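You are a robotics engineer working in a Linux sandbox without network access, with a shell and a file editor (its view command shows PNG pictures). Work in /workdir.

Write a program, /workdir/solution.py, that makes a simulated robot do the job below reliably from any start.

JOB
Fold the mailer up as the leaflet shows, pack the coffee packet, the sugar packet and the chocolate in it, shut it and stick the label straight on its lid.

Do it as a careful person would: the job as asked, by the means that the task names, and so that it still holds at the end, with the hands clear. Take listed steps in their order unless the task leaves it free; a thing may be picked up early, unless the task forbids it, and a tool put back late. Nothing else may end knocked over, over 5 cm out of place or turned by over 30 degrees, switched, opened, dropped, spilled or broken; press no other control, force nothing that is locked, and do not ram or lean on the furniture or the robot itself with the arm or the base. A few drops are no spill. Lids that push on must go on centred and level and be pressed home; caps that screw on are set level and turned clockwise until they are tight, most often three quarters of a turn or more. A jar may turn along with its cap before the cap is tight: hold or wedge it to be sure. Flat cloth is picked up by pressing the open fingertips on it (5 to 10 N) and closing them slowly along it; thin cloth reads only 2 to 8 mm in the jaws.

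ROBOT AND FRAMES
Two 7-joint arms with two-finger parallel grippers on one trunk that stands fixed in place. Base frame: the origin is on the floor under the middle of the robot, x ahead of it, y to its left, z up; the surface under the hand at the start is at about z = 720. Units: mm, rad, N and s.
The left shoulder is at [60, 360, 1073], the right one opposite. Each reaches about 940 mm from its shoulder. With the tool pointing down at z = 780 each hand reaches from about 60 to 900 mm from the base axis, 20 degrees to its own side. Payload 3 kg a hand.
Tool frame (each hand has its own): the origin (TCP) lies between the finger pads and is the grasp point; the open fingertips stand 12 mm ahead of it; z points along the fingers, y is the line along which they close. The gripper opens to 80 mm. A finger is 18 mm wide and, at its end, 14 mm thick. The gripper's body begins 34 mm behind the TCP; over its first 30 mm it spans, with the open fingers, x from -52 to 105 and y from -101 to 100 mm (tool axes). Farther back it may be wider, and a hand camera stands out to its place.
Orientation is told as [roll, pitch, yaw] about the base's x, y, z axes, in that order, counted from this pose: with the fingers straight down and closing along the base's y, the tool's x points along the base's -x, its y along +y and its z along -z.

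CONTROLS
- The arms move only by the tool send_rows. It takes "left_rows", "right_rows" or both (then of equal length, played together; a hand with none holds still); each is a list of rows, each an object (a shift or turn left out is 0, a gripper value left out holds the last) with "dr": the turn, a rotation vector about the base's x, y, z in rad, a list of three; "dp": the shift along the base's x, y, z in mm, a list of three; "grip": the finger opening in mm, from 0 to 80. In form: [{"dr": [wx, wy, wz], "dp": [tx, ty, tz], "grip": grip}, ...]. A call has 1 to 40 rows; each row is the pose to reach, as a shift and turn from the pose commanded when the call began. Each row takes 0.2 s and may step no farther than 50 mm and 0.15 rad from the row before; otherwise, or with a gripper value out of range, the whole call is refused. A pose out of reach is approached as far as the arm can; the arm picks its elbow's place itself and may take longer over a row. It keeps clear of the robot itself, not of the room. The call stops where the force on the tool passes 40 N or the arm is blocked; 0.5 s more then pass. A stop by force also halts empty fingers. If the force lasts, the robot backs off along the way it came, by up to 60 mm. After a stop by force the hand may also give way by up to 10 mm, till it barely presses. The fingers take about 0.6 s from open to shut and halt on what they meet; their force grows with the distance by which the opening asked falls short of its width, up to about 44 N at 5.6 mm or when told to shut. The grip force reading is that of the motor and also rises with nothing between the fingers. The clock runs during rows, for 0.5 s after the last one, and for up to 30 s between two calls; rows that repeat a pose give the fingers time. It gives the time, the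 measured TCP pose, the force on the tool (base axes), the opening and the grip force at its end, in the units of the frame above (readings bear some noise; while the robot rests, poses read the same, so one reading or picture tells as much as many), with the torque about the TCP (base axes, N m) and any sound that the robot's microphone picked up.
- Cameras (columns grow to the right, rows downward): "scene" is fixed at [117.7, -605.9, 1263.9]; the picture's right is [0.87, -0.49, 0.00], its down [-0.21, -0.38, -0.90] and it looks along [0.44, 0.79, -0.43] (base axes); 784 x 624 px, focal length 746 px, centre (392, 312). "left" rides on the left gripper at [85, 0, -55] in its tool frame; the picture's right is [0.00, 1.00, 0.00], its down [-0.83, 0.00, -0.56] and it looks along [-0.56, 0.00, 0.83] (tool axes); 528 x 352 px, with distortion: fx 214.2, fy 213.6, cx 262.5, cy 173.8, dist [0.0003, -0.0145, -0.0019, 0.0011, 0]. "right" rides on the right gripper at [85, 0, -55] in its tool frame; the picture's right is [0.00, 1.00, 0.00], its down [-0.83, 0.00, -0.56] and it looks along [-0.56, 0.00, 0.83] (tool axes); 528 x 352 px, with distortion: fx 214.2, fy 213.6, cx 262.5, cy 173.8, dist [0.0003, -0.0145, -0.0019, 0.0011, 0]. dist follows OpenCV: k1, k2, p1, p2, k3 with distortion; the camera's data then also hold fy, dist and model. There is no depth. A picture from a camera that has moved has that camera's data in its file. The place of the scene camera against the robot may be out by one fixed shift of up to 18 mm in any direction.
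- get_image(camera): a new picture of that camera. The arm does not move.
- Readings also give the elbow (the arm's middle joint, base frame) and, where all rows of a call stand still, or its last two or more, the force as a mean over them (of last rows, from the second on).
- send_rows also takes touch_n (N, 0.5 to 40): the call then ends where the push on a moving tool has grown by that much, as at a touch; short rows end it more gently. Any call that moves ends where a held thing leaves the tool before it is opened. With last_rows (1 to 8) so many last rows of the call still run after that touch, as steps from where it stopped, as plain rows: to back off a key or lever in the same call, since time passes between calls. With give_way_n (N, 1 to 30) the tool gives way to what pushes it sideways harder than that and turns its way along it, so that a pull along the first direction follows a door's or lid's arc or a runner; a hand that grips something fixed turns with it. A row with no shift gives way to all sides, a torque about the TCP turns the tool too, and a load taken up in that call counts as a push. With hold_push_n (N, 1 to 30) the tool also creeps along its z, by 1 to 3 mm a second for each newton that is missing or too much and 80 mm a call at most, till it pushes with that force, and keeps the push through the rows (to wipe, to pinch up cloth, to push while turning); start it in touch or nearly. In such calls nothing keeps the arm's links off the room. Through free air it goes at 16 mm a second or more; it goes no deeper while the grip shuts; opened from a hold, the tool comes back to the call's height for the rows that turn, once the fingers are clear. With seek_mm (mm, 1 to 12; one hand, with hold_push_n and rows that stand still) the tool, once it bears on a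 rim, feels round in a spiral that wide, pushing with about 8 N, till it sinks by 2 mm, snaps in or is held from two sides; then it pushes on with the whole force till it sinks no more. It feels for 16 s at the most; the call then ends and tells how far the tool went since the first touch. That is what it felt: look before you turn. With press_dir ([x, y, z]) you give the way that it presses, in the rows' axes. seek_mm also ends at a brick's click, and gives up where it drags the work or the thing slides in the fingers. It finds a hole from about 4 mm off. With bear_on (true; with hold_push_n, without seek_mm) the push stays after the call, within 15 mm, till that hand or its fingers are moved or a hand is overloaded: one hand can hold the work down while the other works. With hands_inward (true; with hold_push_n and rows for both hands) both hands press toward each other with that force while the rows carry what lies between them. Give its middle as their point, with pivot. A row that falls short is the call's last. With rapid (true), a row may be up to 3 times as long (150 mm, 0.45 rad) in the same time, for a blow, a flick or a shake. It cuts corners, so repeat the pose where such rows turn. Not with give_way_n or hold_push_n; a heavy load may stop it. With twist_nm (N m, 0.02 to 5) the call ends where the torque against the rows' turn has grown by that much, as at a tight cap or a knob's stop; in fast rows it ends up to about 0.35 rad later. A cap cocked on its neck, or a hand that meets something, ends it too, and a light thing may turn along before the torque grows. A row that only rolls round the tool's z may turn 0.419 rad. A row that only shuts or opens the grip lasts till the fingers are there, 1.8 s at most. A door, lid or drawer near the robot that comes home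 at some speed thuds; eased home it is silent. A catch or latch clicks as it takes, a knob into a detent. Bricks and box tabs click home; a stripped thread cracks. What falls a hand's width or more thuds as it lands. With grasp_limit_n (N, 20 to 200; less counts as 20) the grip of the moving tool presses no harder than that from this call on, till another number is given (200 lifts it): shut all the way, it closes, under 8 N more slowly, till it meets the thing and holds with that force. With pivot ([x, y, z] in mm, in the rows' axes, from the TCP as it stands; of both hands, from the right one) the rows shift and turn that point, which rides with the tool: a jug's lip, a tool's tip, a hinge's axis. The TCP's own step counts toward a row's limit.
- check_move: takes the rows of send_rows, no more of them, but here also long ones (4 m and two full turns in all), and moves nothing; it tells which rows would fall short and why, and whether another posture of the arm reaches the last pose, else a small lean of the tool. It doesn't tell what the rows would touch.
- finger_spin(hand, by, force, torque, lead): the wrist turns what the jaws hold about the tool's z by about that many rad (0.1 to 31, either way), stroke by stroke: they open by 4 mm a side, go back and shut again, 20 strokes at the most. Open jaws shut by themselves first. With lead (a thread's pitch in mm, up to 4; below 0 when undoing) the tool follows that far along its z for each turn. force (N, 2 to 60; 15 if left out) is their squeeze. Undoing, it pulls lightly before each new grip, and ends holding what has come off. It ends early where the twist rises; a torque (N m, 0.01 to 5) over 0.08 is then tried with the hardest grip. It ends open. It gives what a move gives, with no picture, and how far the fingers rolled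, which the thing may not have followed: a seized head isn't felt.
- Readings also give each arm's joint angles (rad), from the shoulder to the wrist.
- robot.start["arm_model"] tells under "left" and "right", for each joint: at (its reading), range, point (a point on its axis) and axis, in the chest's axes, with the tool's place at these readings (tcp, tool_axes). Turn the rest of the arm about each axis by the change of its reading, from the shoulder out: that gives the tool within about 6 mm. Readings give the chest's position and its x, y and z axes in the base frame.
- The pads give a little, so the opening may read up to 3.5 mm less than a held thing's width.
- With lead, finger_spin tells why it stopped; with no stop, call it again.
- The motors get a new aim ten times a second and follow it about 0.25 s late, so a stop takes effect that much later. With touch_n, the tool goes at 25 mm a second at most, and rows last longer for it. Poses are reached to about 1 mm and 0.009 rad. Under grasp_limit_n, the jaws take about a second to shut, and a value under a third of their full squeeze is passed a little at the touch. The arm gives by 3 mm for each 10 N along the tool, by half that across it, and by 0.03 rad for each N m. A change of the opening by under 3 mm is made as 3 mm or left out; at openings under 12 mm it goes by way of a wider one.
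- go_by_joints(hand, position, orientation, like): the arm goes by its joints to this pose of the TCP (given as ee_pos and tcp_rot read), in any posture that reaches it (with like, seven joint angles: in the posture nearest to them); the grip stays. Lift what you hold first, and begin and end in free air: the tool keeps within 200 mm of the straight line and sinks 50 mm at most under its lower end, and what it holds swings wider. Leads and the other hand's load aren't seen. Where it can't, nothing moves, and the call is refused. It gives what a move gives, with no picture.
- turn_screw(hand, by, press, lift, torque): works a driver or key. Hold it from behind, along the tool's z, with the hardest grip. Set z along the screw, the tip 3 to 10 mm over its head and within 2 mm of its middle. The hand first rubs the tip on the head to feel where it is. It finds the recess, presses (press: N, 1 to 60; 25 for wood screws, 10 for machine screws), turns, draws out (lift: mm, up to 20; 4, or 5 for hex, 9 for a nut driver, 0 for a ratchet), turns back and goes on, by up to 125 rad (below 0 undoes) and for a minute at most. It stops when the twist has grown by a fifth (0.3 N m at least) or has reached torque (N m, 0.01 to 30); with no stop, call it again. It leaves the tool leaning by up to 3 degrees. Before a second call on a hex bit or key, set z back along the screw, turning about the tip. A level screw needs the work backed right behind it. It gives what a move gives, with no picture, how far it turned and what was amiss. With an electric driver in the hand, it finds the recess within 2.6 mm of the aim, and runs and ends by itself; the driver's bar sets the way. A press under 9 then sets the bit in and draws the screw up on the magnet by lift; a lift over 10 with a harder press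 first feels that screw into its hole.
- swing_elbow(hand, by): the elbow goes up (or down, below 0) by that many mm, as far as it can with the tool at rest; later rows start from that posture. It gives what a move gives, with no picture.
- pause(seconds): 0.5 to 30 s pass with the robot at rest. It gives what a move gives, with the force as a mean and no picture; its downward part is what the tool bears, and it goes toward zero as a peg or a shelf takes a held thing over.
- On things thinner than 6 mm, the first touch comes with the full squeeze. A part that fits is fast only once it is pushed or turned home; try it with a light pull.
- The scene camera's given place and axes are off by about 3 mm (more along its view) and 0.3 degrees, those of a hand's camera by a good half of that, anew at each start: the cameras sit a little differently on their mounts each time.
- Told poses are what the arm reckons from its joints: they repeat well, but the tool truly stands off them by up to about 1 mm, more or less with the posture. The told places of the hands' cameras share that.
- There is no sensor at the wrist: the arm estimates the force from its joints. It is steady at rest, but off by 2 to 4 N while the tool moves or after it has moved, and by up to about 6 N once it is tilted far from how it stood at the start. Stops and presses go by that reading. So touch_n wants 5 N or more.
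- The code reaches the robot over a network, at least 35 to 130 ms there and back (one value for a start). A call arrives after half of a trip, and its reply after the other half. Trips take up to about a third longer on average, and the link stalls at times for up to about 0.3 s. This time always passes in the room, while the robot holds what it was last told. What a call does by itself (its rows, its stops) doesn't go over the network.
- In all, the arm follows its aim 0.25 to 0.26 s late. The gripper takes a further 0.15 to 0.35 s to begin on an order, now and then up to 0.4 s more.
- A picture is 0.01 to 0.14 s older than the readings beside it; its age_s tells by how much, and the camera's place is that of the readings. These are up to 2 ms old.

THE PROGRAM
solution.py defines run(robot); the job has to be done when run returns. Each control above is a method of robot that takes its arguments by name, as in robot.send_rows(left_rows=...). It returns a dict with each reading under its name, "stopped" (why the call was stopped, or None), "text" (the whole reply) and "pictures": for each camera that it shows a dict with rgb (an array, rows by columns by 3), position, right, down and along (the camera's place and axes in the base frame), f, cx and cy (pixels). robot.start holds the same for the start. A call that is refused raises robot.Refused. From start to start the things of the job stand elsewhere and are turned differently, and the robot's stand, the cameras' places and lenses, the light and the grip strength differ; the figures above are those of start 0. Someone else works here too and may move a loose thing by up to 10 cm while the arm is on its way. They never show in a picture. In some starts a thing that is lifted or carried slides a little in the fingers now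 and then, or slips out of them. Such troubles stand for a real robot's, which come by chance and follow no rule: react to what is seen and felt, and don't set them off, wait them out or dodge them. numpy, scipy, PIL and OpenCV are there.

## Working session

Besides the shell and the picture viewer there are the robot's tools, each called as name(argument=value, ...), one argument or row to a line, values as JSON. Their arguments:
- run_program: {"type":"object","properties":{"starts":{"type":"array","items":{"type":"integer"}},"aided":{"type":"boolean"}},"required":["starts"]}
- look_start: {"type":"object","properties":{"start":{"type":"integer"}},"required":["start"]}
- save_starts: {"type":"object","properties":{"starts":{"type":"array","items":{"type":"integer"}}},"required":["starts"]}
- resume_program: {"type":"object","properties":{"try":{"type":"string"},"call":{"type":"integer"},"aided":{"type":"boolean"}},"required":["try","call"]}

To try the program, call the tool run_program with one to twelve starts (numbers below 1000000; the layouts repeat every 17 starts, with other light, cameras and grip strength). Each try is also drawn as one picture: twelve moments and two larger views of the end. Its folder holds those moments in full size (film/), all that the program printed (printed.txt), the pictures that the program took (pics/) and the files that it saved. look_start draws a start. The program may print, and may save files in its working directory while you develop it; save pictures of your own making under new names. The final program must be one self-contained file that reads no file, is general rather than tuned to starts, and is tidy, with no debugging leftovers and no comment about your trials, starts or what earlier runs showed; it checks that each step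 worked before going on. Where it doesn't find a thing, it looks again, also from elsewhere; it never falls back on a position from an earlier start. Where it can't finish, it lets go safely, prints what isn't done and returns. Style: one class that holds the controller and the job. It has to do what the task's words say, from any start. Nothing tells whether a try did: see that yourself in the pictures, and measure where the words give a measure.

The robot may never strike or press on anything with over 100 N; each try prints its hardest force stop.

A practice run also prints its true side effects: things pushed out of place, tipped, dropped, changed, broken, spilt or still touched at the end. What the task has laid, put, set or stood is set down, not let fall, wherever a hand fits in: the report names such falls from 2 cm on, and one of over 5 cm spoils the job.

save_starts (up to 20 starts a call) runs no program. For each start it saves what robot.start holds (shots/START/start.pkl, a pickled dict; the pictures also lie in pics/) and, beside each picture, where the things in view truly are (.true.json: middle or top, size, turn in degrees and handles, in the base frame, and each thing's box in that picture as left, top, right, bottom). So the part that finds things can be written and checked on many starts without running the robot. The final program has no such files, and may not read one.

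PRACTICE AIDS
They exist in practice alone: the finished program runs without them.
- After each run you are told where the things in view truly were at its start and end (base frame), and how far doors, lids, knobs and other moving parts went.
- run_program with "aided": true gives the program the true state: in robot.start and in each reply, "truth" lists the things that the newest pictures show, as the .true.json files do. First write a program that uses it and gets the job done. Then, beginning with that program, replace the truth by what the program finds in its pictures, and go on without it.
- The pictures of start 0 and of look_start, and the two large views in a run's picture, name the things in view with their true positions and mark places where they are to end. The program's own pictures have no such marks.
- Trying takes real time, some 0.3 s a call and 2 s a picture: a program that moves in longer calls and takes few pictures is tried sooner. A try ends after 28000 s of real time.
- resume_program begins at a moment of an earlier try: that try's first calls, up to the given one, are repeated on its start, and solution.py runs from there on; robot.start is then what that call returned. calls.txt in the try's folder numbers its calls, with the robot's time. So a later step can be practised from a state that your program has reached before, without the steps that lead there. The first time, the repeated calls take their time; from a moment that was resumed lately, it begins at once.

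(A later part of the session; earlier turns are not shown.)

run_program(
  starts=[0,1,2,3,4,5,6,9,10,12],
  aided=true,
)

```text
start 0: the program ran to its end; ended at 461 s after 244 calls; force stops 0; side effects: none; picture: runs/089_start0/film.png
truly, at the start (base frame, mm): mailer middle [459.0, 109.0, 721.0], turned -54.0 degrees; coffee packet middle [476.0, 484.0, 738.0], turned -85.0 degrees; mailer inside top [462.0, 111.0, 723.0], turned -54.0 degrees; sugar packet middle [564.0, 487.0, 737.0], turned -90.0 degrees; chocolate middle [652.0, 490.0, 736.0], turned -86.0 degrees; label middle [600.0, -202.0, 795.0], turned -71.0 degrees; mailer front wall middle [373.0, 48.0, 721.0], turned to 0.0 degrees (shut 90.0, open 0.0); mailer left back ear middle [464.0, 281.0, 721.0], turned to 0.0 degrees (shut 90.0, open 0.0); mailer left lid wing middle [557.0, 333.0, 721.0], turned to 0.0 degrees (shut 90.0, open 0.0); mailer right front ear middle [454.0, -62.0, 721.0], turned to -0.0 degrees (shut 90.0, open 0.0); order board middle [571.0, 487.0, 735.0], turned -88.0 degrees; mailer left inner wall middle [328.0, 291.0, 721.0], turned to 0.0 degrees (shut 90.0, open 0.0); mailer right outer wall middle [543.0, -9.0, 721.0], turned to 0.0 degrees (shut 90.0, open 0.0); mailer left wall top middle [351.0, 259.0, 721.0], turned to 0.0 degrees (shut 90.0, open 0.0); mailer left outer wall middle [374.0, 227.0, 721.0], turned to 0.0 degrees (shut 90.0, open 0.0); mailer left front ear middle [294.0, 159.0, 721.0], turned to -0.0 degrees (shut 90.0, open 0.0)
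truly, at the end (base frame, mm): mailer middle [381.0, 99.0, 722.0], turned -91.0 degrees; coffee packet middle [476.0, 484.0, 738.0], turned -85.0 degrees; mailer inside top [385.0, 99.0, 723.0], turned -91.0 degrees; sugar packet middle [564.0, 487.0, 737.0], turned -90.0 degrees; chocolate middle [652.0, 490.0, 736.0], turned -86.0 degrees; label middle [600.0, -202.0, 795.0], turned -71.0 degrees; mailer left lid wing middle [575.0, 209.0, 797.0], turned to 53.4 degrees (shut 90.0, open 0.0); mailer left inner wall middle [386.0, 323.0, 722.0], turned to -0.0 degrees (shut 90.0, open 0.0); mailer right back ear middle [480.0, -39.0, 735.0], turned to 0.1 degrees (shut 90.0, open 0.0); mailer right inner wall middle [377.0, -125.0, 722.0], turned to 0.0 degrees (shut 90.0, open 0.0); mailer left wall top middle [385.0, 284.0, 722.0], turned to 0.1 degrees (shut 90.0, open 0.0); mailer right wall top middle [378.0, -86.0, 722.0], turned to 0.1 degrees (shut 90.0, open 0.0); mailer left back ear middle [485.0, 233.0, 736.0], turned to 0.7 degrees (shut 90.0, open 0.0); mailer right lid wing middle [578.0, -29.0, 776.0], turned to 0.0 degrees (shut 90.0, open 0.0); mailer left outer wall middle [384.0, 244.0, 721.0], turned to -0.0 degrees (shut 90.0, open 0.0); mailer right outer wall middle [379.0, -46.0, 722.0], turned to 0.2 degrees (shut 90.0, open 0.0)
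truly, parts that move: mailer front wall turns from 90 (shut) to 0 (open) degrees: 0 at the start, -5.4 to 1.1 on the way, 0.1 at the end; mailer left back ear turns from 90 (shut) to 0 (open) degrees: 0 at the start, -0.1 to 4.9 on the way, 0.7 at the end; mailer left lid wing turns from 90 (shut) to 0 (open) degrees: 0 at the start, 0 to 92 on the way, 53.4 at the end; mailer right front ear turns from 90 (shut) to 0 (open) degrees: -0 at the start, -0 to 2.8 on the way, 1.1 at the end; mailer left inner wall turns from 90 (shut) to 0 (open) degrees: 0 at the start, 0 to 0 on the way, -0 at the end; mailer right outer wall turns from 90 (shut) to 0 (open) degrees: 0 at the start, 0 to 0.2 on the way, 0.2 at the end; mailer left wall top turns from 90 (shut) to 0 (open) degrees: 0 at the start, 0 to 0.2 on the way, 0.1 at the end; mailer left outer wall turns from 90 (shut) to 0 (open) degrees: 0 at the start, -0.4 to 0 on the way, -0 at the end
 get_under_wing c91 [370 104 -92] e[ 0.2  0.5 -0.2] q0.88 back=29 LW=22(42)
  TROUBLE c91 the fingers missed the lid [('raise_back_wall', 1055), ('get_under_wing', 1050)]
  CHECK c98 back_wall_stands ()
 get_under_wing c150 [379 104 -92] e[ 0.3  0.6 -0.1] q0.80 back=30 LW=23(56)
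 raise_back_wal c174 [379 104 -92] e[0.3 1.7 0.3] q0.00 back=30(28) lid=-3(0) LW=23(53)
  TROUBLE c174 the mailer is not to be seen [('raise_back_wall', 1064), ('look', 1475), ('look', 870)]
  CHECK c181 back_wall_stands ()
 get_under_wing c232 [382 100 -91] e[ 0.3  0.9 -0.2] q0.88 back=24 LW=28(53)
  TROUBLE c232 the fingers missed the lid [('raise_back_wall', 1055), ('get_under_wing', 1050)]
  CHECK c239 back_wall_stands ()
FAIL #1 the fingers missed the lid [('attempt', 1507), ('attempt', 846)]

start 1: the program ran to its end; ended at 307 s after 179 calls; force stops 1, the hardest at 40 N; side effects: none; picture: runs/089_start1/film.png
truly, at the start (base frame, mm): mailer middle [502.0, -48.0, 721.0], turned -85.0 degrees; coffee packet middle [771.0, 347.0, 738.0], turned 82.0 degrees; mailer inside top [506.0, -48.0, 723.0], turned -85.0 degrees; sugar packet middle [685.0, 363.0, 737.0], turned 77.0 degrees; chocolate middle [599.0, 380.0, 736.0], turned 81.0 degrees; label middle [669.0, -373.0, 795.0], turned -108.0 degrees; mailer left inner wall middle [484.0, 175.0, 721.0], turned to 0.0 degrees (shut 90.0, open 0.0); mailer left wall top middle [487.0, 136.0, 721.0], turned to 0.0 degrees (shut 90.0, open 0.0); order board middle [678.0, 365.0, 735.0], turned 79.0 degrees; mailer right back ear middle [617.0, -176.0, 721.0], turned to 0.0 degrees (shut 90.0, open 0.0); mailer left back ear middle [595.0, 96.0, 721.0], turned to 0.0 degrees (shut 90.0, open 0.0); mailer left outer wall middle [490.0, 96.0, 721.0], turned to 0.0 degrees (shut 90.0, open 0.0); mailer right wall top middle [517.0, -233.0, 721.0], turned to 0.0 degrees (shut 90.0, open 0.0); mailer right outer wall middle [514.0, -193.0, 721.0], turned to 0.0 degrees (shut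 90.0, open 0.0); mailer right inner wall middle [520.0, -272.0, 721.0], turned to 0.0 degrees (shut 90.0, open 0.0); mailer right lid wing middle [722.0, -156.0, 721.0], turned to 0.0 degrees (shut 90.0, open 0.0)
truly, at the end (base frame, mm): mailer middle [428.0, -59.0, 722.0], turned -93.0 degrees; coffee packet middle [771.0, 347.0, 738.0], turned 82.0 degrees; mailer inside top [432.0, -59.0, 723.0], turned -93.0 degrees; sugar packet middle [685.0, 363.0, 737.0], turned 77.0 degrees; chocolate middle [599.0, 380.0, 736.0], turned 81.0 degrees; label middle [669.0, -373.0, 795.0], turned -108.0 degrees; mailer right inner wall middle [415.0, -283.0, 722.0], turned to -0.0 degrees (shut 90.0, open 0.0); mailer left inner wall middle [440.0, 165.0, 722.0], turned to -0.0 degrees (shut 90.0, open 0.0); mailer right wall top middle [418.0, -244.0, 722.0], turned to 0.2 degrees (shut 90.0, open 0.0); mailer left wall top middle [438.0, 126.0, 722.0], turned to 0.1 degrees (shut 90.0, open 0.0); mailer right outer wall middle [420.0, -204.0, 721.0], turned to -0.0 degrees (shut 90.0, open 0.0); mailer left outer wall middle [436.0, 86.0, 722.0], turned to 0.0 degrees (shut 90.0, open 0.0); mailer right back ear middle [520.0, -201.0, 738.0], turned to -0.0 degrees (shut 90.0, open 0.0); mailer left back ear middle [535.0, 71.0, 738.0], turned to 0.7 degrees (shut 90.0, open 0.0); mailer left lid wing middle [620.0, 45.0, 805.0], turned to 51.5 degrees (shut 90.0, open 0.0); mailer right lid wing middle [616.0, -194.0, 785.0], turned to 0.0 degrees (shut 90.0, open 0.0)
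truly, parts that move: mailer left inner wall turns from 90 (shut) to 0 (open) degrees: 0 at the start, 0 to 0 on the way, -0 at the end; mailer left wall top turns from 90 (shut) to 0 (open) degrees: 0 at the start, 0 to 0.1 on the way, 0.1 at the end; mailer right back ear turns from 90 (shut) to 0 (open) degrees: 0 at the start, 0 to 0 on the way, -0 at the end; mailer left back ear turns from 90 (shut) to 0 (open) degrees: 0 at the start, -0.6 to 0.7 on the way, 0.7 at the end; mailer left outer wall turns from 90 (shut) to 0 (open) degrees: 0 at the start, -0.2 to 0 on the way, 0 at the end; mailer right wall top turns from 90 (shut) to 0 (open) degrees: 0 at the start, 0 to 0.2 on the way, 0.2 at the end; mailer right outer wall turns from 90 (shut) to 0 (open) degrees: 0 at the start, 0 to 0.2 on the way, -0 at the end; mailer right inner wall turns from 90 (shut) to 0 (open) degrees: 0 at the start, 0 to 0 on the way, -0 at the end
 get_under_wing c72 [421 -55 -93] e[-1.5 -1.1  0. ] q0.86 back=26 LW=27(48)
  TROUBLE c72 the fingers missed the lid [('raise_back_wall', 1055), ('get_under_wing', 1050)]
  CHECK c80 back_wall_stands ()
  TROUBLE c95 stopped in row 2 (right hand): the force on the tool passed its limit at 40 N (the readings are from after the [('raise_back_wall', 1055), ('get_under_wing', 1034), ('drag_to_edge', 965)]
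  CHECK c111 back_wall_stands ()
 get_under_wing c166 [427 -60 -93] e[-1.4 -1.2 -0.1] q0.86 back=29 LW=23(52)
  TROUBLE c166 the fingers missed the lid [('raise_back_wall', 1055), ('get_under_wing', 1050)]
 back_wall_stan c174 [427 -59 -93] e[-1.1 -0.2 -0. ] q0.89 back=28 LW=37(52)
  CHECK c174 back_wall_stands ()
FAIL #1 the fingers missed the lid [('attempt', 1507), ('attempt', 846)]

start 2: the program ran to its end; ended at 183 s after 101 calls; force stops 0; side effects: none; picture: runs/089_start2/film.png
truly, at the start (base frame, mm): mailer middle [490.0, 107.0, 721.0], turned -69.0 degrees; coffee packet middle [599.0, 443.0, 738.0], turned -77.0 degrees; mailer inside top [494.0, 109.0, 723.0], turned -69.0 degrees; sugar packet middle [686.0, 457.0, 737.0], turned -82.0 degrees; chocolate middle [773.0, 472.0, 736.0], turned -78.0 degrees; label middle [659.0, -241.0, 795.0], turned -92.0 degrees; mailer right outer wall middle [542.0, -28.0, 721.0], turned to 0.0 degrees (shut 90.0, open 0.0); mailer right back ear middle [637.0, 18.0, 721.0], turned to 0.0 degrees (shut 90.0, open 0.0); mailer right wall top middle [557.0, -65.0, 721.0], turned to 0.0 degrees (shut 90.0, open 0.0); mailer right inner wall middle [571.0, -102.0, 721.0], turned to 0.0 degrees (shut 90.0, open 0.0); mailer back wall middle [589.0, 146.0, 721.0], turned to -0.0 degrees (shut 90.0, open 0.0); mailer right front ear middle [442.0, -57.0, 721.0], turned to -0.0 degrees (shut 90.0, open 0.0); mailer right lid wing middle [731.0, 67.0, 721.0], turned to 0.0 degrees (shut 90.0, open 0.0); mailer front wall middle [392.0, 70.0, 721.0], turned to 0.0 degrees (shut 90.0, open 0.0); mailer lid middle [686.0, 183.0, 721.0], turned to 0.0 degrees (shut 90.0, open 0.0); label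 feeder middle [685.0, -242.0, 757.0], turned -92.0 degrees
truly, at the end (base frame, mm): mailer middle [425.0, 86.0, 722.0], turned -90.0 degrees; coffee packet middle [599.0, 443.0, 738.0], turned -77.0 degrees; mailer inside top [429.0, 86.0, 723.0], turned -90.0 degrees; sugar packet middle [686.0, 457.0, 737.0], turned -82.0 degrees; chocolate middle [773.0, 472.0, 736.0], turned -78.0 degrees; label middle [659.0, -241.0, 795.0], turned -92.0 degrees; mailer left lid wing middle [587.0, 212.0, 827.0], turned to 7.8 degrees (shut 90.0, open 0.0); mailer right lid wing middle [592.0, -37.0, 825.0], turned to 0.0 degrees (shut 90.0, open 0.0); mailer left inner wall middle [423.0, 310.0, 722.0], turned to -0.0 degrees (shut 90.0, open 0.0); mailer right inner wall middle [427.0, -138.0, 722.0], turned to 0.0 degrees (shut 90.0, open 0.0); mailer left back ear middle [517.0, 223.0, 747.0], turned to -0.0 degrees (shut 90.0, open 0.0); mailer right back ear middle [519.0, -49.0, 747.0], turned to 0.0 degrees (shut 90.0, open 0.0); mailer left wall top middle [424.0, 271.0, 722.0], turned to 0.1 degrees (shut 90.0, open 0.0); mailer right wall top middle [427.0, -99.0, 722.0], turned to 0.1 degrees (shut 90.0, open 0.0); mailer right outer wall middle [426.0, -59.0, 722.0], turned to 0.3 degrees (shut 90.0, open 0.0); mailer left outer wall middle [424.0, 231.0, 721.0], turned to -0.0 degrees (shut 90.0, open 0.0)
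truly, parts that move: mailer right outer wall turns from 90 (shut) to 0 (open) degrees: 0 at the start, 0 to 0.3 on the way, 0.3 at the end; mailer right back ear turns from 90 (shut) to 0 (open) degrees: 0 at the start, 0 to 0 on the way, 0 at the end; mailer right wall top turns from 90 (shut) to 0 (open) degrees: 0 at the start, 0 to 0.1 on the way, 0.1 at the end; mailer right inner wall turns from 90 (shut) to 0 (open) degrees: 0 at the start, 0 to 0 on the way, 0 at the end; mailer back wall turns from 90 (shut) to 0 (open) degrees: -0 at the start, -1.3 to 95.3 on the way, 46.6 at the end; mailer right front ear turns from 90 (shut) to 0 (open) degrees: -0 at the start, -0 to 3.5 on the way, 1.2 at the end; mailer right lid wing turns from 90 (shut) to 0 (open) degrees: 0 at the start, 0 to 0 on the way, 0 at the end; mailer front wall turns from 90 (shut) to 0 (open) degrees: 0 at the start, -5.3 to 2.1 on the way, 1.3 at the end
FAIL #1 80.1 is not a number from 0 to 80 [('attempt', 1507), ('attempt', 836), ('loud_step', 1496), ('raise_back_wall', 1055), ('get_under_wing', 1047), ('g', 1453), ('call', 68), ('_answer', 54)]

start 3: the program ran to its end; ended at 616 s after 305 calls; force stops 2, the hardest at 49 N; side effects: none; picture: runs/089_start3/film.png
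truly, at the start (base frame, mm): mailer middle [484.0, 26.0, 721.0], turned -103.0 degrees; coffee packet middle [598.0, 493.0, 738.0], turned -110.0 degrees; mailer inside top [488.0, 25.0, 723.0], turned -103.0 degrees; sugar packet middle [679.0, 458.0, 737.0], turned -115.0 degrees; chocolate middle [760.0, 423.0, 736.0], turned -111.0 degrees; label middle [613.0, -309.0, 795.0], turned -116.0 degrees; mailer right lid wing middle [661.0, -143.0, 721.0], turned to 0.0 degrees (shut 90.0, open 0.0); mailer lid middle [688.0, -21.0, 721.0], turned to 0.0 degrees (shut 90.0, open 0.0); mailer right back ear middle [555.0, -130.0, 721.0], turned to 0.0 degrees (shut 90.0, open 0.0); mailer back wall middle [587.0, 2.0, 721.0], turned to -0.0 degrees (shut 90.0, open 0.0); mailer tuck flap middle [786.0, -44.0, 721.0], turned to -0.0 degrees (shut 90.0, open 0.0); mailer left inner wall middle [535.0, 244.0, 721.0], turned to 0.0 degrees (shut 90.0, open 0.0); label feeder middle [636.0, -320.0, 757.0], turned -116.0 degrees; mailer left wall top middle [526.0, 206.0, 721.0], turned to 0.0 degrees (shut 90.0, open 0.0); order board middle [685.0, 455.0, 735.0], turned -113.0 degrees; mailer left outer wall middle [517.0, 167.0, 721.0], turned to 0.0 degrees (shut 90.0, open 0.0)
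truly, at the end (base frame, mm): mailer middle [483.0, 93.0, 722.0], turned -92.0 degrees; coffee packet middle [598.0, 493.0, 738.0], turned -110.0 degrees; mailer inside top [487.0, 93.0, 723.0], turned -92.0 degrees; sugar packet middle [679.0, 458.0, 737.0], turned -115.0 degrees; chocolate middle [760.0, 423.0, 736.0], turned -111.0 degrees; label middle [613.0, -309.0, 795.0], turned -116.0 degrees; mailer right inner wall middle [479.0, -43.0, 808.0], turned to 31.7 degrees (shut 90.0, open 0.0); mailer right lid wing middle [604.0, -25.0, 854.0], turned to -51.3 degrees (shut 90.0, open 0.0); mailer right wall top middle [478.0, -66.0, 777.0], turned to 51.7 degrees (shut 90.0, open 0.0); mailer left lid wing middle [611.0, 203.0, 854.0], turned to -50.9 degrees (shut 90.0, open 0.0); mailer tuck flap middle [610.0, 89.0, 955.0], turned to 0.2 degrees (shut 90.0, open 0.0); mailer right front ear middle [414.0, -11.0, 769.0], turned to 86.9 degrees (shut 90.0, open 0.0); mailer left front ear middle [421.0, 202.0, 769.0], turned to 86.6 degrees (shut 90.0, open 0.0); mailer right outer wall middle [479.0, -41.0, 748.0], turned to 45.5 degrees (shut 90.0, open 0.0); mailer right back ear middle [527.0, -14.0, 763.0], turned to 88.4 degrees (shut 90.0, open 0.0); mailer left back ear middle [534.0, 198.0, 763.0], turned to 86.8 degrees (shut 90.0, open 0.0)
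truly, parts that move: mailer right lid wing turns from 90 (shut) to 0 (open) degrees: 0 at the start, -96.9 to 0 on the way, -51.3 at the end; mailer lid turns from 90 (shut) to 0 (open) degrees: 0 at the start, -0.3 to 9.3 on the way, 0.1 at the end; mailer right back ear turns from 90 (shut) to 0 (open) degrees: 0 at the start, -17.6 to 149.5 on the way, 88.4 at the end; mailer back wall turns from 90 (shut) to 0 (open) degrees: -0 at the start, -1.4 to 143.8 on the way, 79.1 at the end; mailer tuck flap turns from 90 (shut) to 0 (open) degrees: -0 at the start, -0.6 to 0.2 on the way, 0.2 at the end; mailer left inner wall turns from 90 (shut) to 0 (open) degrees: 0 at the start, 0 to 0 on the way, -0 at the end; mailer left wall top turns from 90 (shut) to 0 (open) degrees: 0 at the start, 0 to 0.2 on the way, 0.1 at the end; mailer left outer wall turns from 90 (shut) to 0 (open) degrees: 0 at the start, -0.3 to 0.3 on the way, -0 at the end
  TROUBLE c267 stopped in row 3 (right hand): the held thing left the tool; the commanded pose is now the measured one [('roll_side_wall', 1193)]
  CHECK c274 side_wall_is_locked ('right',)
  TROUBLE c279 stopped in row 27 (right hand): the force on the tool passed its limit at 49 N (the readings are from after th [('roll_side_wall', 1188)]
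  CHECK c286 side_wall_is_locked ('right',)
  TROUBLE c291 stopped in row 27 (right hand): the force on the tool passed its limit at 47 N (the readings are from after th [('roll_side_wall', 1188)]
  CHECK c298 side_wall_is_locked ('right',)
FAIL #4 stopped in row 27 (right hand): the force on the tool passed its limit at 47 N (the readings are from after the stop); the commanded pose is now the m [('fold_side_walls', 1220), ('attempt', 1507), ('attempt', 846)]

start 4: the program ran to its end; ended at 209 s after 104 calls; force stops 1, the hardest at 40 N; side effects: none; picture: runs/089_start4/film.png
truly, at the start (base frame, mm): mailer middle [374.0, -87.0, 721.0], turned -97.0 degrees; coffee packet middle [441.0, 300.0, 738.0], turned -96.0 degrees; mailer inside top [377.0, -87.0, 723.0], turned -97.0 degrees; sugar packet middle [528.0, 286.0, 737.0], turned -101.0 degrees; chocolate middle [615.0, 272.0, 736.0], turned -97.0 degrees; label middle [495.0, -445.0, 795.0], turned -94.0 degrees; order board middle [535.0, 285.0, 735.0], turned -99.0 degrees; mailer right lid wing middle [567.0, -236.0, 721.0], turned to 0.0 degrees (shut 90.0, open 0.0); mailer left inner wall middle [401.0, 136.0, 721.0], turned to 0.0 degrees (shut 90.0, open 0.0); mailer tuck flap middle [681.0, -124.0, 721.0], turned to -0.0 degrees (shut 90.0, open 0.0); mailer left wall top middle [396.0, 97.0, 721.0], turned to 0.0 degrees (shut 90.0, open 0.0); mailer lid middle [581.0, -112.0, 721.0], turned to 0.0 degrees (shut 90.0, open 0.0); mailer leaflet middle [902.0, -129.0, 853.0], turned -90.0 degrees; mailer left outer wall middle [391.0, 57.0, 721.0], turned to 0.0 degrees (shut 90.0, open 0.0); mailer left back ear middle [494.0, 36.0, 721.0], turned to 0.0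 degrees (shut 90.0, open 0.0); mailer right back ear middle [460.0, -235.0, 721.0], turned to 0.0 degrees (shut 90.0, open 0.0)
truly, at the end (base frame, mm): mailer middle [324.0, -64.0, 770.0], turned -90.0 degrees; coffee packet middle [441.0, 300.0, 738.0], turned -96.0 degrees; mailer inside top [328.0, -64.0, 768.0], turned -90.0 degrees; sugar packet middle [528.0, 286.0, 737.0], turned -101.0 degrees; chocolate middle [615.0, 272.0, 736.0], turned -97.0 degrees; label middle [495.0, -445.0, 795.0], turned -94.0 degrees; mailer right front ear middle [249.0, -200.0, 842.0], turned to 1.0 degrees (shut 90.0, open 0.0); mailer left front ear middle [248.0, 73.0, 841.0], turned to 0.1 degrees (shut 90.0, open 0.0); mailer right inner wall middle [324.0, -288.0, 770.0], turned to 0.5 degrees (shut 90.0, open 0.0); mailer left inner wall middle [324.0, 160.0, 770.0], turned to -0.1 degrees (shut 90.0, open 0.0); mailer right wall top middle [324.0, -249.0, 770.0], turned to 0.2 degrees (shut 90.0, open 0.0); mailer left wall top middle [324.0, 121.0, 770.0], turned to -0.0 degrees (shut 90.0, open 0.0); mailer right outer wall middle [324.0, -209.0, 770.0], turned to 0.0 degrees (shut 90.0, open 0.0); mailer left outer wall middle [324.0, 81.0, 770.0], turned to 0.0 degrees (shut 90.0, open 0.0); mailer right back ear middle [409.0, -200.0, 722.0], turned to -0.0 degrees (shut 90.0, open 0.0); mailer left back ear middle [409.0, 73.0, 722.0], turned to 0.9 degrees (shut 90.0, open 0.0)
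truly, parts that move: mailer right lid wing turns from 90 (shut) to 0 (open) degrees: 0 at the start, -1.5 to 0.1 on the way, 0.1 at the end; mailer left inner wall turns from 90 (shut) to 0 (open) degrees: 0 at the start, -0.1 to 0 on the way, -0.1 at the end; mailer tuck flap turns from 90 (shut) to 0 (open) degrees: -0 at the start, -0 to -0 on the way, -0 at the end; mailer left wall top turns from 90 (shut) to 0 (open) degrees: 0 at the start, 0 to 0.1 on the way, -0 at the end; mailer lid turns from 90 (shut) to 0 (open) degrees: 0 at the start, -1.7 to 8.2 on the way, 2.3 at the end; mailer left outer wall turns from 90 (shut) to 0 (open) degrees: 0 at the start, -0.4 to 3.3 on the way, 0 at the end; mailer left back ear turns from 90 (shut) to 0 (open) degrees: 0 at the start, 0 to 13.9 on the way, 0.9 at the end; mailer right back ear turns from 90 (shut) to 0 (open) degrees: 0 at the start, 0 to 0.1 on the way, -0 at the end
   LEANT c73 right forear  17 N raise_back_wall:1061
 raise_back_wal c80 [304 -60 -88] e[-1.   7.5 -0.1] q0.51 back=118(85) LW=9(70) LBE=-2(14)
  TROUBLE c81 stopped in row 14 (left hand): the force on the tool passed its limit at 40 N (the readings are from after the [('raise_back_wall', 1068)]
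 back_wall_stan c98 [304 -60 -88] e[-0.2  3.4  2. ] q0.00 back=118(43) lid=-2(1) LW=9(42) LBE=-2(1) RBE=-3(-0)
FAIL #1 the mailer is not to be seen [('attempt', 1507), ('attempt', 843), ('loud_check', 1502), ('back_wall_stands', 1082), ('look', 1475), ('look', 870)]

start 5: the program ran to its end; ended at 515 s after 266 calls; force stops 0; side effects: none; picture: runs/089_start5/film.png
truly, at the start (base frame, mm): mailer middle [503.0, -68.0, 721.0], turned -60.0 degrees; coffee packet middle [572.0, 337.0, 738.0], turned -99.0 degrees; mailer inside top [506.0, -66.0, 723.0], turned -60.0 degrees; sugar packet middle [658.0, 319.0, 737.0], turned -104.0 degrees; chocolate middle [744.0, 301.0, 736.0], turned -100.0 degrees; label middle [669.0, -431.0, 795.0], turned -122.0 degrees; mailer right wall top middle [597.0, -227.0, 721.0], turned to 0.0 degrees (shut 90.0, open 0.0); mailer right outer wall middle [576.0, -193.0, 721.0], turned to 0.0 degrees (shut 90.0, open 0.0); mailer right inner wall middle [616.0, -261.0, 721.0], turned to 0.0 degrees (shut 90.0, open 0.0); mailer right front ear middle [482.0, -238.0, 721.0], turned to -0.0 degrees (shut 90.0, open 0.0); mailer right back ear middle [662.0, -132.0, 721.0], turned to 0.0 degrees (shut 90.0, open 0.0); mailer front wall middle [412.0, -121.0, 721.0], turned to 0.0 degrees (shut 90.0, open 0.0); label feeder middle [691.0, -445.0, 757.0], turned -122.0 degrees; mailer back wall middle [594.0, -14.0, 721.0], turned to -0.0 degrees (shut 90.0, open 0.0); mailer right lid wing middle [747.0, -69.0, 721.0], turned to 0.0 degrees (shut 90.0, open 0.0); order board middle [665.0, 318.0, 735.0], turned -102.0 degrees
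truly, at the end (base frame, mm): mailer middle [430.0, -91.0, 722.0], turned -90.0 degrees; coffee packet middle [572.0, 337.0, 738.0], turned -99.0 degrees; mailer inside top [434.0, -91.0, 723.0], turned -90.0 degrees; sugar packet middle [658.0, 319.0, 737.0], turned -104.0 degrees; chocolate middle [744.0, 301.0, 736.0], turned -100.0 degrees; label middle [669.0, -431.0, 795.0], turned -122.0 degrees; mailer right inner wall middle [428.0, -315.0, 722.0], turned to 0.0 degrees (shut 90.0, open 0.0); mailer left inner wall middle [431.0, 134.0, 722.0], turned to -0.0 degrees (shut 90.0, open 0.0); mailer right wall top middle [429.0, -275.0, 722.0], turned to 0.1 degrees (shut 90.0, open 0.0); mailer left wall top middle [431.0, 94.0, 722.0], turned to 0.1 degrees (shut 90.0, open 0.0); mailer right outer wall middle [429.0, -236.0, 722.0], turned to 0.1 degrees (shut 90.0, open 0.0); mailer left outer wall middle [431.0, 54.0, 722.0], turned to 0.0 degrees (shut 90.0, open 0.0); mailer right back ear middle [530.0, -228.0, 737.0], turned to 0.0 degrees (shut 90.0, open 0.0); mailer left lid wing middle [618.0, 23.0, 802.0], turned to 48.6 degrees (shut 90.0, open 0.0); mailer left back ear middle [532.0, 45.0, 737.0], turned to -0.4 degrees (shut 90.0, open 0.0); mailer left front ear middle [327.0, 46.0, 722.0], turned to 0.2 degrees (shut 90.0, open 0.0)
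truly, parts that move: mailer right wall top turns from 90 (shut) to 0 (open) degrees: 0 at the start, 0 to 0.1 on the way, 0.1 at the end; mailer right outer wall turns from 90 (shut) to 0 (open) degrees: 0 at the start, 0 to 0.3 on the way, 0.1 at the end; mailer right inner wall turns from 90 (shut) to 0 (open) degrees: 0 at the start, 0 to 0 on the way, 0 at the end; mailer right front ear turns from 90 (shut) to 0 (open) degrees: -0 at the start, -0 to 2.9 on the way, 1 at the end; mailer right back ear turns from 90 (shut) to 0 (open) degrees: 0 at the start, 0 to 0 on the way, 0 at the end; mailer front wall turns from 90 (shut) to 0 (open) degrees: 0 at the start, -5.5 to 1.3 on the way, -0 at the end; mailer back wall turns from 90 (shut) to 0 (open) degrees: -0 at the start, -1.3 to 73.9 on the way, 25.8 at the end; mailer right lid wing turns from 90 (shut) to 0 (open) degrees: 0 at the start, 0 to 0 on the way, 0 at the end
 get_under_wing c100 [423 -76 -92] e[-0.2  0.5  0.1] q0.66 back=2(15) LW=27(38)
  TROUBLE c100 the fingers missed the lid [('raise_back_wall', 1055), ('get_under_wing', 1050)]
 back_wall_stan c107 [422 -77 -92] e[-0.8 -0.1  0.1] q0.66 back=3(15)
  CHECK c107 back_wall_stands ()
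 get_under_wing c158 [425 -89 -94] e[-0.7 -0.1 -0. ] q0.84 back=30 LW=20(50)
 raise_back_wal c176 [424 -88 -94] e[-1.6  0.8  0.3] q0.58 back=134(25) lid=5(-0) LW=11(50) LBE=-7(1)
 raise_back_wal c184 [423 -88 -94] e[-1.7  1.   0.3] q0.58 back=136(25) lid=2(-0) LW=15(50) LBE=-7(1)
  CHECK c203 back_wall_stands ()
 get_under_wing c254 [429 -91 -90] e[-0.8 -0.  -0. ] q0.84 back=28 LW=24(50)
  TROUBLE c254 the fingers missed the lid [('raise_back_wall', 1055), ('get_under_wing', 1050)]
 back_wall_stan c261 [429 -90 -90] e[-0.8  0.1 -0. ] q0.90 back=27 LW=36(49)
  CHECK c261 back_wall_stands ()
FAIL #1 the fingers missed the lid [('attempt', 1507), ('attempt', 846)]

start 6: the program ran to its end; ended at 419 s after 207 calls; force stops 0; side effects: none; picture: runs/089_start6/film.png
truly, at the start (base frame, mm): mailer middle [405.0, -47.0, 721.0], turned -94.0 degrees; coffee packet middle [448.0, 310.0, 738.0], turned -84.0 degrees; mailer inside top [409.0, -47.0, 723.0], turned -94.0 degrees; sugar packet middle [536.0, 315.0, 737.0], turned -89.0 degrees; chocolate middle [624.0, 319.0, 736.0], turned -85.0 degrees; label middle [581.0, -387.0, 795.0], turned -119.0 degrees; order board middle [543.0, 315.0, 735.0], turned -87.0 degrees; mailer left inner wall middle [422.0, 177.0, 721.0], turned to 0.0 degrees (shut 90.0, open 0.0); mailer right lid wing middle [606.0, -187.0, 721.0], turned to 0.0 degrees (shut 90.0, open 0.0); mailer right back ear middle [499.0, -190.0, 721.0], turned to 0.0 degrees (shut 90.0, open 0.0); mailer lid middle [614.0, -62.0, 721.0], turned to 0.0 degrees (shut 90.0, open 0.0); mailer left wall top middle [419.0, 138.0, 721.0], turned to 0.0 degrees (shut 90.0, open 0.0); mailer back wall middle [511.0, -55.0,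 721.0], turned to -0.0 degrees (shut 90.0, open 0.0); mailer tuck flap middle [714.0, -70.0, 721.0], turned to -0.0 degrees (shut 90.0, open 0.0); mailer left outer wall middle [416.0, 98.0, 721.0], turned to 0.0 degrees (shut 90.0, open 0.0); mailer left back ear middle [519.0, 81.0, 721.0], turned to 0.0 degrees (shut 90.0, open 0.0)
truly, at the end (base frame, mm): mailer middle [326.0, -42.0, 722.0], turned -89.0 degrees; coffee packet middle [448.0, 310.0, 738.0], turned -84.0 degrees; mailer inside top [330.0, -42.0, 723.0], turned -89.0 degrees; chocolate middle [624.0, 319.0, 736.0], turned -85.0 degrees; label middle [581.0, -387.0, 795.0], turned -119.0 degrees; mailer left lid wing middle [477.0, 85.0, 820.0], turned to 8.9 degrees (shut 90.0, open 0.0); mailer right lid wing middle [486.0, -164.0, 818.0], turned to 0.0 degrees (shut 90.0, open 0.0); mailer tuck flap middle [517.0, -39.0, 912.0], turned to -0.2 degrees (shut 90.0, open 0.0); mailer left back ear middle [424.0, 96.0, 737.0], turned to 0.0 degrees (shut 90.0, open 0.0); mailer right back ear middle [429.0, -176.0, 737.0], turned to 0.0 degrees (shut 90.0, open 0.0); mailer lid middle [483.0, -39.0, 817.0], turned to 44.1 degrees (shut 90.0, open 0.0); mailer right inner wall middle [330.0, -266.0, 722.0], turned to 0.0 degrees (shut 90.0, open 0.0); mailer right wall top middle [329.0, -227.0, 722.0], turned to 0.1 degrees (shut 90.0, open 0.0); mailer left inner wall middle [322.0, 182.0, 722.0], turned to -0.0 degrees (shut 90.0, open 0.0); mailer left wall top middle [323.0, 143.0, 722.0], turned to 0.2 degrees (shut 90.0, open 0.0); mailer right outer wall middle [329.0, -187.0, 722.0], turned to 0.0 degrees (shut 90.0, open 0.0)
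truly, parts that move: mailer left inner wall turns from 90 (shut) to 0 (open) degrees: 0 at the start, 0 to 0 on the way, -0 at the end; mailer right lid wing turns from 90 (shut) to 0 (open) degrees: 0 at the start, 0 to 0 on the way, 0 at the end; mailer right back ear turns from 90 (shut) to 0 (open) degrees: 0 at the start, 0 to 0 on the way, 0 at the end; mailer lid turns from 90 (shut) to 0 (open) degrees: 0 at the start, 0 to 80 on the way, 44.1 at the end; mailer left wall top turns from 90 (shut) to 0 (open) degrees: 0 at the start, 0 to 0.2 on the way, 0.2 at the end; mailer back wall turns from 90 (shut) to 0 (open) degrees: -0 at the start, -1.3 to 55 on the way, 26.3 at the end; mailer tuck flap turns from 90 (shut) to 0 (open) degrees: -0 at the start, -0.2 to -0 on the way, -0.2 at the end; mailer left outer wall turns from 90 (shut) to 0 (open) degrees: 0 at the start, -0.1 to 0.1 on the way, 0 at the end
 get_under_wing c68 [306 -47 -90] e[ 0.8  0.1 -0.1] q0.62 back=27(23) lid=6(38)
  TROUBLE c68 the fingers missed the lid [('raise_back_wall', 1055), ('get_under_wing', 1050)]
 back_wall_stan c75 [305 -47 -90] e[ 0.5  0.8 -0.1] q0.69 back=27(23) lid=18(38) LW=18(9)
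  CHECK c75 back_wall_stands ()
 get_under_wing c123 [324 -42 -89] e[-0.1  0.4  0. ] q0.67 back=31(26) lid=17(43) LW=14(9)
   SHORT right  row 1 (row 1: joint 4 at its end (1 is at the shoulder); short by 32.0 mm and 0.0 rad) raise_back_wall:1060
  TROUBLE c125 a pose is out of reach [('raise_back_wall', 1060)]
 back_wall_stan c135 [323 -42 -89] e[-0.1  1.3 -0.1] q0.71 back=29(26) lid=25(44) LW=25(9)
  CHECK c135 back_wall_stands ()
 get_under_wing c187 [327 -41 -89] e[-0.   0.6 -0. ] q0.64 back=31(26) lid=14(44)
   SHORT right  row 1 (row 1: joint 4 at its end (1 is at the shoulder); short by 31.0 mm and 0.0 rad) raise_back_wall:1060
  TROUBLE c189 a pose is out of reach [('raise_back_wall', 1060)]
 back_wall_stan c199 [326 -41 -89] e[ 0.1  0.9 -0.1] q0.69 back=29 lid=21(44) LW=27(9)
  CHECK c199 back_wall_stands ()
FAIL #1 a pose is out of reach [('attempt', 1507), ('attempt', 846)]

start 9: the program ran to its end; ended at 228 s after 125 calls; force stops 1, the hardest at 40 N; side effects: none; picture: runs/089_start9/film.png
truly, at the start (base frame, mm): mailer middle [429.0, -23.0, 721.0], turned -80.0 degrees; coffee packet middle [645.0, 465.0, 738.0], turned -177.0 degrees; mailer inside top [433.0, -22.0, 723.0], turned -80.0 degrees; sugar packet middle [645.0, 377.0, 737.0], turned 178.0 degrees; chocolate middle [644.0, 289.0, 736.0], turned -178.0 degrees; label middle [591.0, -372.0, 795.0], turned -94.0 degrees; mailer right lid wing middle [658.0, -109.0, 721.0], turned to 0.0 degrees (shut 90.0, open 0.0); mailer right back ear middle [556.0, -139.0, 721.0], turned to 0.0 degrees (shut 90.0, open 0.0); mailer left inner wall middle [390.0, 198.0, 721.0], turned to 0.0 degrees (shut 90.0, open 0.0); mailer left wall top middle [397.0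, 159.0, 721.0], turned to 0.0 degrees (shut 90.0, open 0.0); mailer left back ear middle [508.0, 129.0, 721.0], turned to 0.0 degrees (shut 90.0, open 0.0); mailer lid middle [636.0, 13.0, 721.0], turned to 0.0 degrees (shut 90.0, open 0.0); mailer left outer wall middle [404.0, 120.0, 721.0], turned to 0.0 degrees (shut 90.0, open 0.0); mailer back wall middle [533.0, -5.0, 721.0], turned to -0.0 degrees (shut 90.0, open 0.0); label feeder middle [617.0, -374.0, 757.0], turned -94.0 degrees; mailer right outer wall middle [455.0, -166.0, 721.0], turned to 0.0 degrees (shut 90.0, open 0.0)
truly, at the end (base frame, mm): mailer middle [368.0, -66.0, 721.0], turned -91.0 degrees; coffee packet middle [645.0, 465.0, 738.0], turned -177.0 degrees; mailer inside top [372.0, -66.0, 723.0], turned -91.0 degrees; sugar packet middle [645.0, 377.0, 737.0], turned 178.0 degrees; chocolate middle [644.0, 289.0, 736.0], turned -178.0 degrees; label middle [591.0, -372.0, 795.0], turned -94.0 degrees; mailer right lid wing middle [533.0, -192.0, 824.0], turned to 0.0 degrees (shut 90.0, open 0.0); mailer left lid wing middle [533.0, 57.0, 827.0], turned to 7.5 degrees (shut 90.0, open 0.0); mailer right back ear middle [460.0, -203.0, 747.0], turned to 0.1 degrees (shut 90.0, open 0.0); mailer left back ear middle [463.0, 70.0, 747.0], turned to -0.0 degrees (shut 90.0, open 0.0); mailer left inner wall middle [370.0, 158.0, 722.0], turned to -0.0 degrees (shut 90.0, open 0.0); mailer right inner wall middle [366.0, -290.0, 722.0], turned to 0.0 degrees (shut 90.0, open 0.0); mailer right wall top middle [366.0, -251.0, 722.0], turned to 0.1 degrees (shut 90.0, open 0.0); mailer left wall top middle [370.0, 119.0, 722.0], turned to 0.1 degrees (shut 90.0, open 0.0); mailer tuck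 flap middle [602.0, -68.0, 897.0], turned to 0.3 degrees (shut 90.0, open 0.0); mailer right outer wall middle [367.0, -211.0, 722.0], turned to 0.1 degrees (shut 90.0, open 0.0)
truly, parts that move: mailer right lid wing turns from 90 (shut) to 0 (open) degrees: 0 at the start, 0 to 0 on the way, 0 at the end; mailer right back ear turns from 90 (shut) to 0 (open) degrees: 0 at the start, 0 to 0.1 on the way, 0.1 at the end; mailer left inner wall turns from 90 (shut) to 0 (open) degrees: 0 at the start, 0 to 0 on the way, -0 at the end; mailer left wall top turns from 90 (shut) to 0 (open) degrees: 0 at the start, 0 to 0.1 on the way, 0.1 at the end; mailer left back ear turns from 90 (shut) to 0 (open) degrees: 0 at the start, 0 to 0 on the way, -0 at the end; mailer lid turns from 90 (shut) to 0 (open) degrees: 0 at the start, -1.8 to 8.9 on the way, 0.6 at the end; mailer left outer wall turns from 90 (shut) to 0 (open) degrees: 0 at the start, -0.5 to 0 on the way, 0 at the end; mailer back wall turns from 90 (shut) to 0 (open) degrees: -0 at the start, -1.4 to 94.8 on the way, 46.2 at the end
  TROUBLE c57 stopped in row 6 (right hand): the force on the tool passed its limit at 40 N (the readings are from after the [('raise_back_wall', 1055), ('get_under_wing', 1044)]
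  CHECK c68 back_wall_stands ()
FAIL #1 80.1 is not a number from 0 to 80 [('attempt', 1507), ('attempt', 836), ('loud_step', 1496), ('raise_back_wall', 1055), ('get_under_wing', 1047), ('g', 1453), ('call', 68), ('_answer', 54)]

start 10: the program ran to its end; ended at 1052 s after 529 calls; force stops 0; side effects: none; picture: runs/089_start10/film.png
truly, at the start (base frame, mm): mailer middle [502.0, 31.0, 721.0], turned -99.0 degrees; coffee packet middle [567.0, 423.0, 738.0], turned -101.0 degrees; mailer inside top [506.0, 30.0, 723.0], turned -99.0 degrees; sugar packet middle [652.0, 403.0, 737.0], turned -106.0 degrees; chocolate middle [738.0, 382.0, 736.0], turned -102.0 degrees; label middle [658.0, -249.0, 795.0], turned -103.0 degrees; mailer right outer wall middle [479.0, -113.0, 721.0], turned to 0.0 degrees (shut 90.0, open 0.0); mailer right back ear middle [583.0, -120.0, 721.0], turned to 0.0 degrees (shut 90.0, open 0.0); mailer right wall top middle [473.0, -152.0, 721.0], turned to 0.0 degrees (shut 90.0, open 0.0); order board middle [659.0, 401.0, 735.0], turned -104.0 degrees; mailer right inner wall middle [467.0, -191.0, 721.0], turned to 0.0 degrees (shut 90.0, open 0.0); mailer back wall middle [606.0, 14.0, 721.0], turned to -0.0 degrees (shut 90.0, open 0.0); mailer right front ear middle [377.0, -88.0, 721.0], turned to -0.0 degrees (shut 90.0, open 0.0); mailer left inner wall middle [537.0, 252.0, 721.0], turned to 0.0 degrees (shut 90.0, open 0.0); mailer front wall middle [398.0, 47.0, 721.0], turned to 0.0 degrees (shut 90.0, open 0.0); mailer right lid wing middle [690.0, -125.0, 721.0], turned to 0.0 degrees (shut 90.0, open 0.0)
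truly, at the end (base frame, mm): label middle [460.0, -9.0, 794.0], turned -89.0 degrees; mailer right wall top middle [464.0, -104.0, 795.0], turned to 80.0 degrees (shut 90.0, open 0.0); mailer left wall top middle [457.0, 107.0, 795.0], turned to 81.0 degrees (shut 90.0, open 0.0); mailer right lid wing middle [464.0, -96.0, 764.0], turned to 89.2 degrees (shut 90.0, open 0.0); mailer left lid wing middle [458.0, 99.0, 765.0], turned to 89.2 degrees (shut 90.0, open 0.0); mailer right outer wall middle [464.0, -107.0, 758.0], turned to 89.7 degrees (shut 90.0, open 0.0); mailer left outer wall middle [457.0, 110.0, 758.0], turned to 89.7 degrees (shut 90.0, open 0.0); mailer right inner wall middle [463.0, -100.0, 760.0], turned to 99.3 degrees (shut 90.0, open 0.0); mailer left inner wall middle [457.0, 103.0, 760.0], turned to 98.3 degrees (shut 90.0, open 0.0); mailer lid middle [461.0, 1.0, 792.0], turned to 91.5 degrees (shut 90.0, open 0.0); mailer front wall middle [391.0, -1.0, 758.0], turned to 89.3 degrees (shut 90.0, open 0.0); mailer tuck flap middle [394.0, -1.0, 757.0], turned to 88.1 degrees (shut 90.0, open 0.0); mailer back wall middle [529.0, 4.0, 758.0], turned to 90.5 degrees (shut 90.0, open 0.0); label feeder middle [683.0, -255.0, 757.0], turned -103.0 degrees; order board middle [657.0, 401.0, 735.0], turned -104.0 degrees; corn mill crank middle [560.0, -629.0, 905.0], turned to -0.0 degrees (shut 0.0, open 360.0)
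truly, parts that move: mailer right outer wall turns from 90 (shut) to 0 (open) degrees: 0 at the start, 0 to 90.4 on the way, 89.7 at the end; mailer right back ear turns from 90 (shut) to 0 (open) degrees: 0 at the start, -18.4 to 148.8 on the way, 89.6 at the end; mailer right wall top turns from 90 (shut) to 0 (open) degrees: 0 at the start, -0.1 to 98.1 on the way, 80 at the end; mailer right inner wall turns from 90 (shut) to 0 (open) degrees: 0 at the start, 0 to 110.1 on the way, 99.3 at the end; mailer back wall turns from 90 (shut) to 0 (open) degrees: -0 at the start, -1.3 to 144.1 on the way, 90.5 at the end; mailer right front ear turns from 90 (shut) to 0 (open) degrees: -0 at the start, -0 to 144.1 on the way, 89.6 at the end; mailer left inner wall turns from 90 (shut) to 0 (open) degrees: 0 at the start, 0 to 109.9 on the way, 98.3 at the end; mailer front wall turns from 90 (shut) to 0 (open) degrees: 0 at the start, -5.6 to 90.6 on the way, 89.3 at the end
 side_wall_is_l c336 [467  90 -87] e[0.9 7.6 0.6] q0.74 LOW=96(89)
  TROUBLE c394 the jaws missed the chocolate [('pack', 1242)]
  CHECK c401 is_packed ('chocolate',)
 lay_label c501 [458   8 -89] e[-1.4  6.7 -0.5] q0.86 
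DONE

start 12: the program ran to its end; ended at 922 s after 457 calls; force stops 1, the hardest at 43 N; side effects: none; picture: runs/089_start12/film.png
truly, at the start (base frame, mm): mailer middle [410.0, 99.0, 721.0], turned -85.0 degrees; coffee packet middle [500.0, 544.0, 738.0], turned -99.0 degrees; mailer inside top [414.0, 99.0, 723.0], turned -85.0 degrees; sugar packet middle [586.0, 526.0, 737.0], turned -104.0 degrees; chocolate middle [672.0, 509.0, 736.0], turned -100.0 degrees; label middle [606.0, -206.0, 795.0], turned -65.0 degrees; mailer right back ear middle [526.0, -27.0, 721.0], turned to 0.0 degrees (shut 90.0, open 0.0); mailer back wall middle [515.0, 109.0, 721.0], turned to -0.0 degrees (shut 90.0, open 0.0); mailer right lid wing middle [631.0, -5.0, 721.0], turned to 0.0 degrees (shut 90.0, open 0.0); mailer left inner wall middle [389.0, 322.0, 721.0], turned to 0.0 degrees (shut 90.0, open 0.0); mailer right outer wall middle [423.0, -45.0, 721.0], turned to 0.0 degrees (shut 90.0, open 0.0); mailer lid middle [618.0, 119.0, 721.0], turned to -0.0 degrees (shut 90.0, open 0.0); mailer left wall top middle [392.0, 283.0, 721.0], turned to 0.0 degrees (shut 90.0, open 0.0); mailer right wall top middle [427.0, -85.0, 721.0], turned to 0.0 degrees (shut 90.0, open 0.0); mailer right inner wall middle [431.0, -124.0, 721.0], turned to 0.0 degrees (shut 90.0, open 0.0); mailer left outer wall middle [396.0, 243.0, 721.0], turned to 0.0 degrees (shut 90.0, open 0.0)
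truly, at the end (base frame, mm): mailer middle [475.0, 1.0, 721.0], turned -92.0 degrees; coffee packet middle [483.0, 61.0, 733.0], turned -2.0 degrees; mailer inside top [479.0, 1.0, 723.0], turned -92.0 degrees; sugar packet middle [479.0, -54.0, 732.0], turned -1.0 degrees; chocolate middle [481.0, 2.0, 731.0], turned -2.0 degrees; label middle [606.0, -206.0, 795.0], turned -65.0 degrees; mailer right lid wing middle [560.0, -115.0, 863.0], turned to -55.6 degrees (shut 90.0, open 0.0); mailer left lid wing middle [568.0, 111.0, 863.0], turned to -52.6 degrees (shut 90.0, open 0.0); mailer tuck flap middle [542.0, -2.0, 962.0], turned to -2.3 degrees (shut 90.0, open 0.0); mailer right inner wall middle [467.0, -174.0, 781.0], turned to 29.9 degrees (shut 90.0, open 0.0); mailer left wall top middle [479.0, 106.0, 795.0], turned to 80.6 degrees (shut 90.0, open 0.0); mailer lid middle [542.0, -2.0, 862.0], turned to 0.3 degrees (shut 90.0, open 0.0); mailer right wall top middle [467.0, -179.0, 742.0], turned to 56.5 degrees (shut 90.0, open 0.0); mailer left outer wall middle [479.0, 109.0, 758.0], turned to 89.7 degrees (shut 90.0, open 0.0); mailer left inner wall middle [479.0, 102.0, 760.0], turned to 98.7 degrees (shut 90.0, open 0.0); mailer left front ear middle [441.0, 108.0, 757.0], turned to 89.6 degrees (shut 90.0, open 0.0)
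truly, parts that move: mailer right back ear turns from 90 (shut) to 0 (open) degrees: 0 at the start, -23.5 to 145.2 on the way, 84.5 at the end; mailer back wall turns from 90 (shut) to 0 (open) degrees: -0 at the start, -1.3 to 146 on the way, 90.6 at the end; mailer right lid wing turns from 90 (shut) to 0 (open) degrees: 0 at the start, -96.8 to 0 on the way, -55.6 at the end; mailer left inner wall turns from 90 (shut) to 0 (open) degrees: 0 at the start, 0 to 110.1 on the way, 98.7 at the end; mailer right outer wall turns from 90 (shut) to 0 (open) degrees: 0 at the start, 0 to 90.3 on the way, 9.5 at the end; mailer lid turns from 90 (shut) to 0 (open) degrees: -0 at the start, -0.5 to 9.2 on the way, 0.3 at the end; mailer left wall top turns from 90 (shut) to 0 (open) degrees: 0 at the start, 0 to 99.3 on the way, 80.6 at the end; mailer right wall top turns from 90 (shut) to 0 (open) degrees: 0 at the start, -0.6 to 98.6 on the way, 56.5 at the end
  TROUBLE c253 stopped in row 3 (right hand): the held thing left the tool; the commanded pose is now the measured one [('roll_side_wall', 1193)]
 side_wall_is_l c259 [449 165 -94] e[-2.4  1.9 -0.1] q0.53 ROW=51
  CHECK c259 side_wall_is_locked ('right',)
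  TROUBLE c265 stopped in row 17 (right hand): the force on the tool passed its limit at 43 N (the readings are from after th [('roll_side_wall', 1188)]
 side_wall_is_l c270 [450 164 -94] e[-2.4  0.3 -0.1] q0.44 ROW=98
  TROUBLE c416 the jaws missed the side wall [('fold_wing', 1266), ('steady', 1018)]
  CHECK c424 wing_is_in ('left',)
  TROUBLE c430 the jaws missed the side wall [('fold_wing', 1266), ('steady', 1018)]
  CHECK c438 wing_is_in ('left',)
  TROUBLE c444 the jaws missed the side wall [('fold_wing', 1266), ('steady', 1018)]
  CHECK c452 wing_is_in ('left',)
FAIL #9 the jaws missed the side wall [('shut', 1326), ('attempt', 1507), ('attempt', 846)]
```

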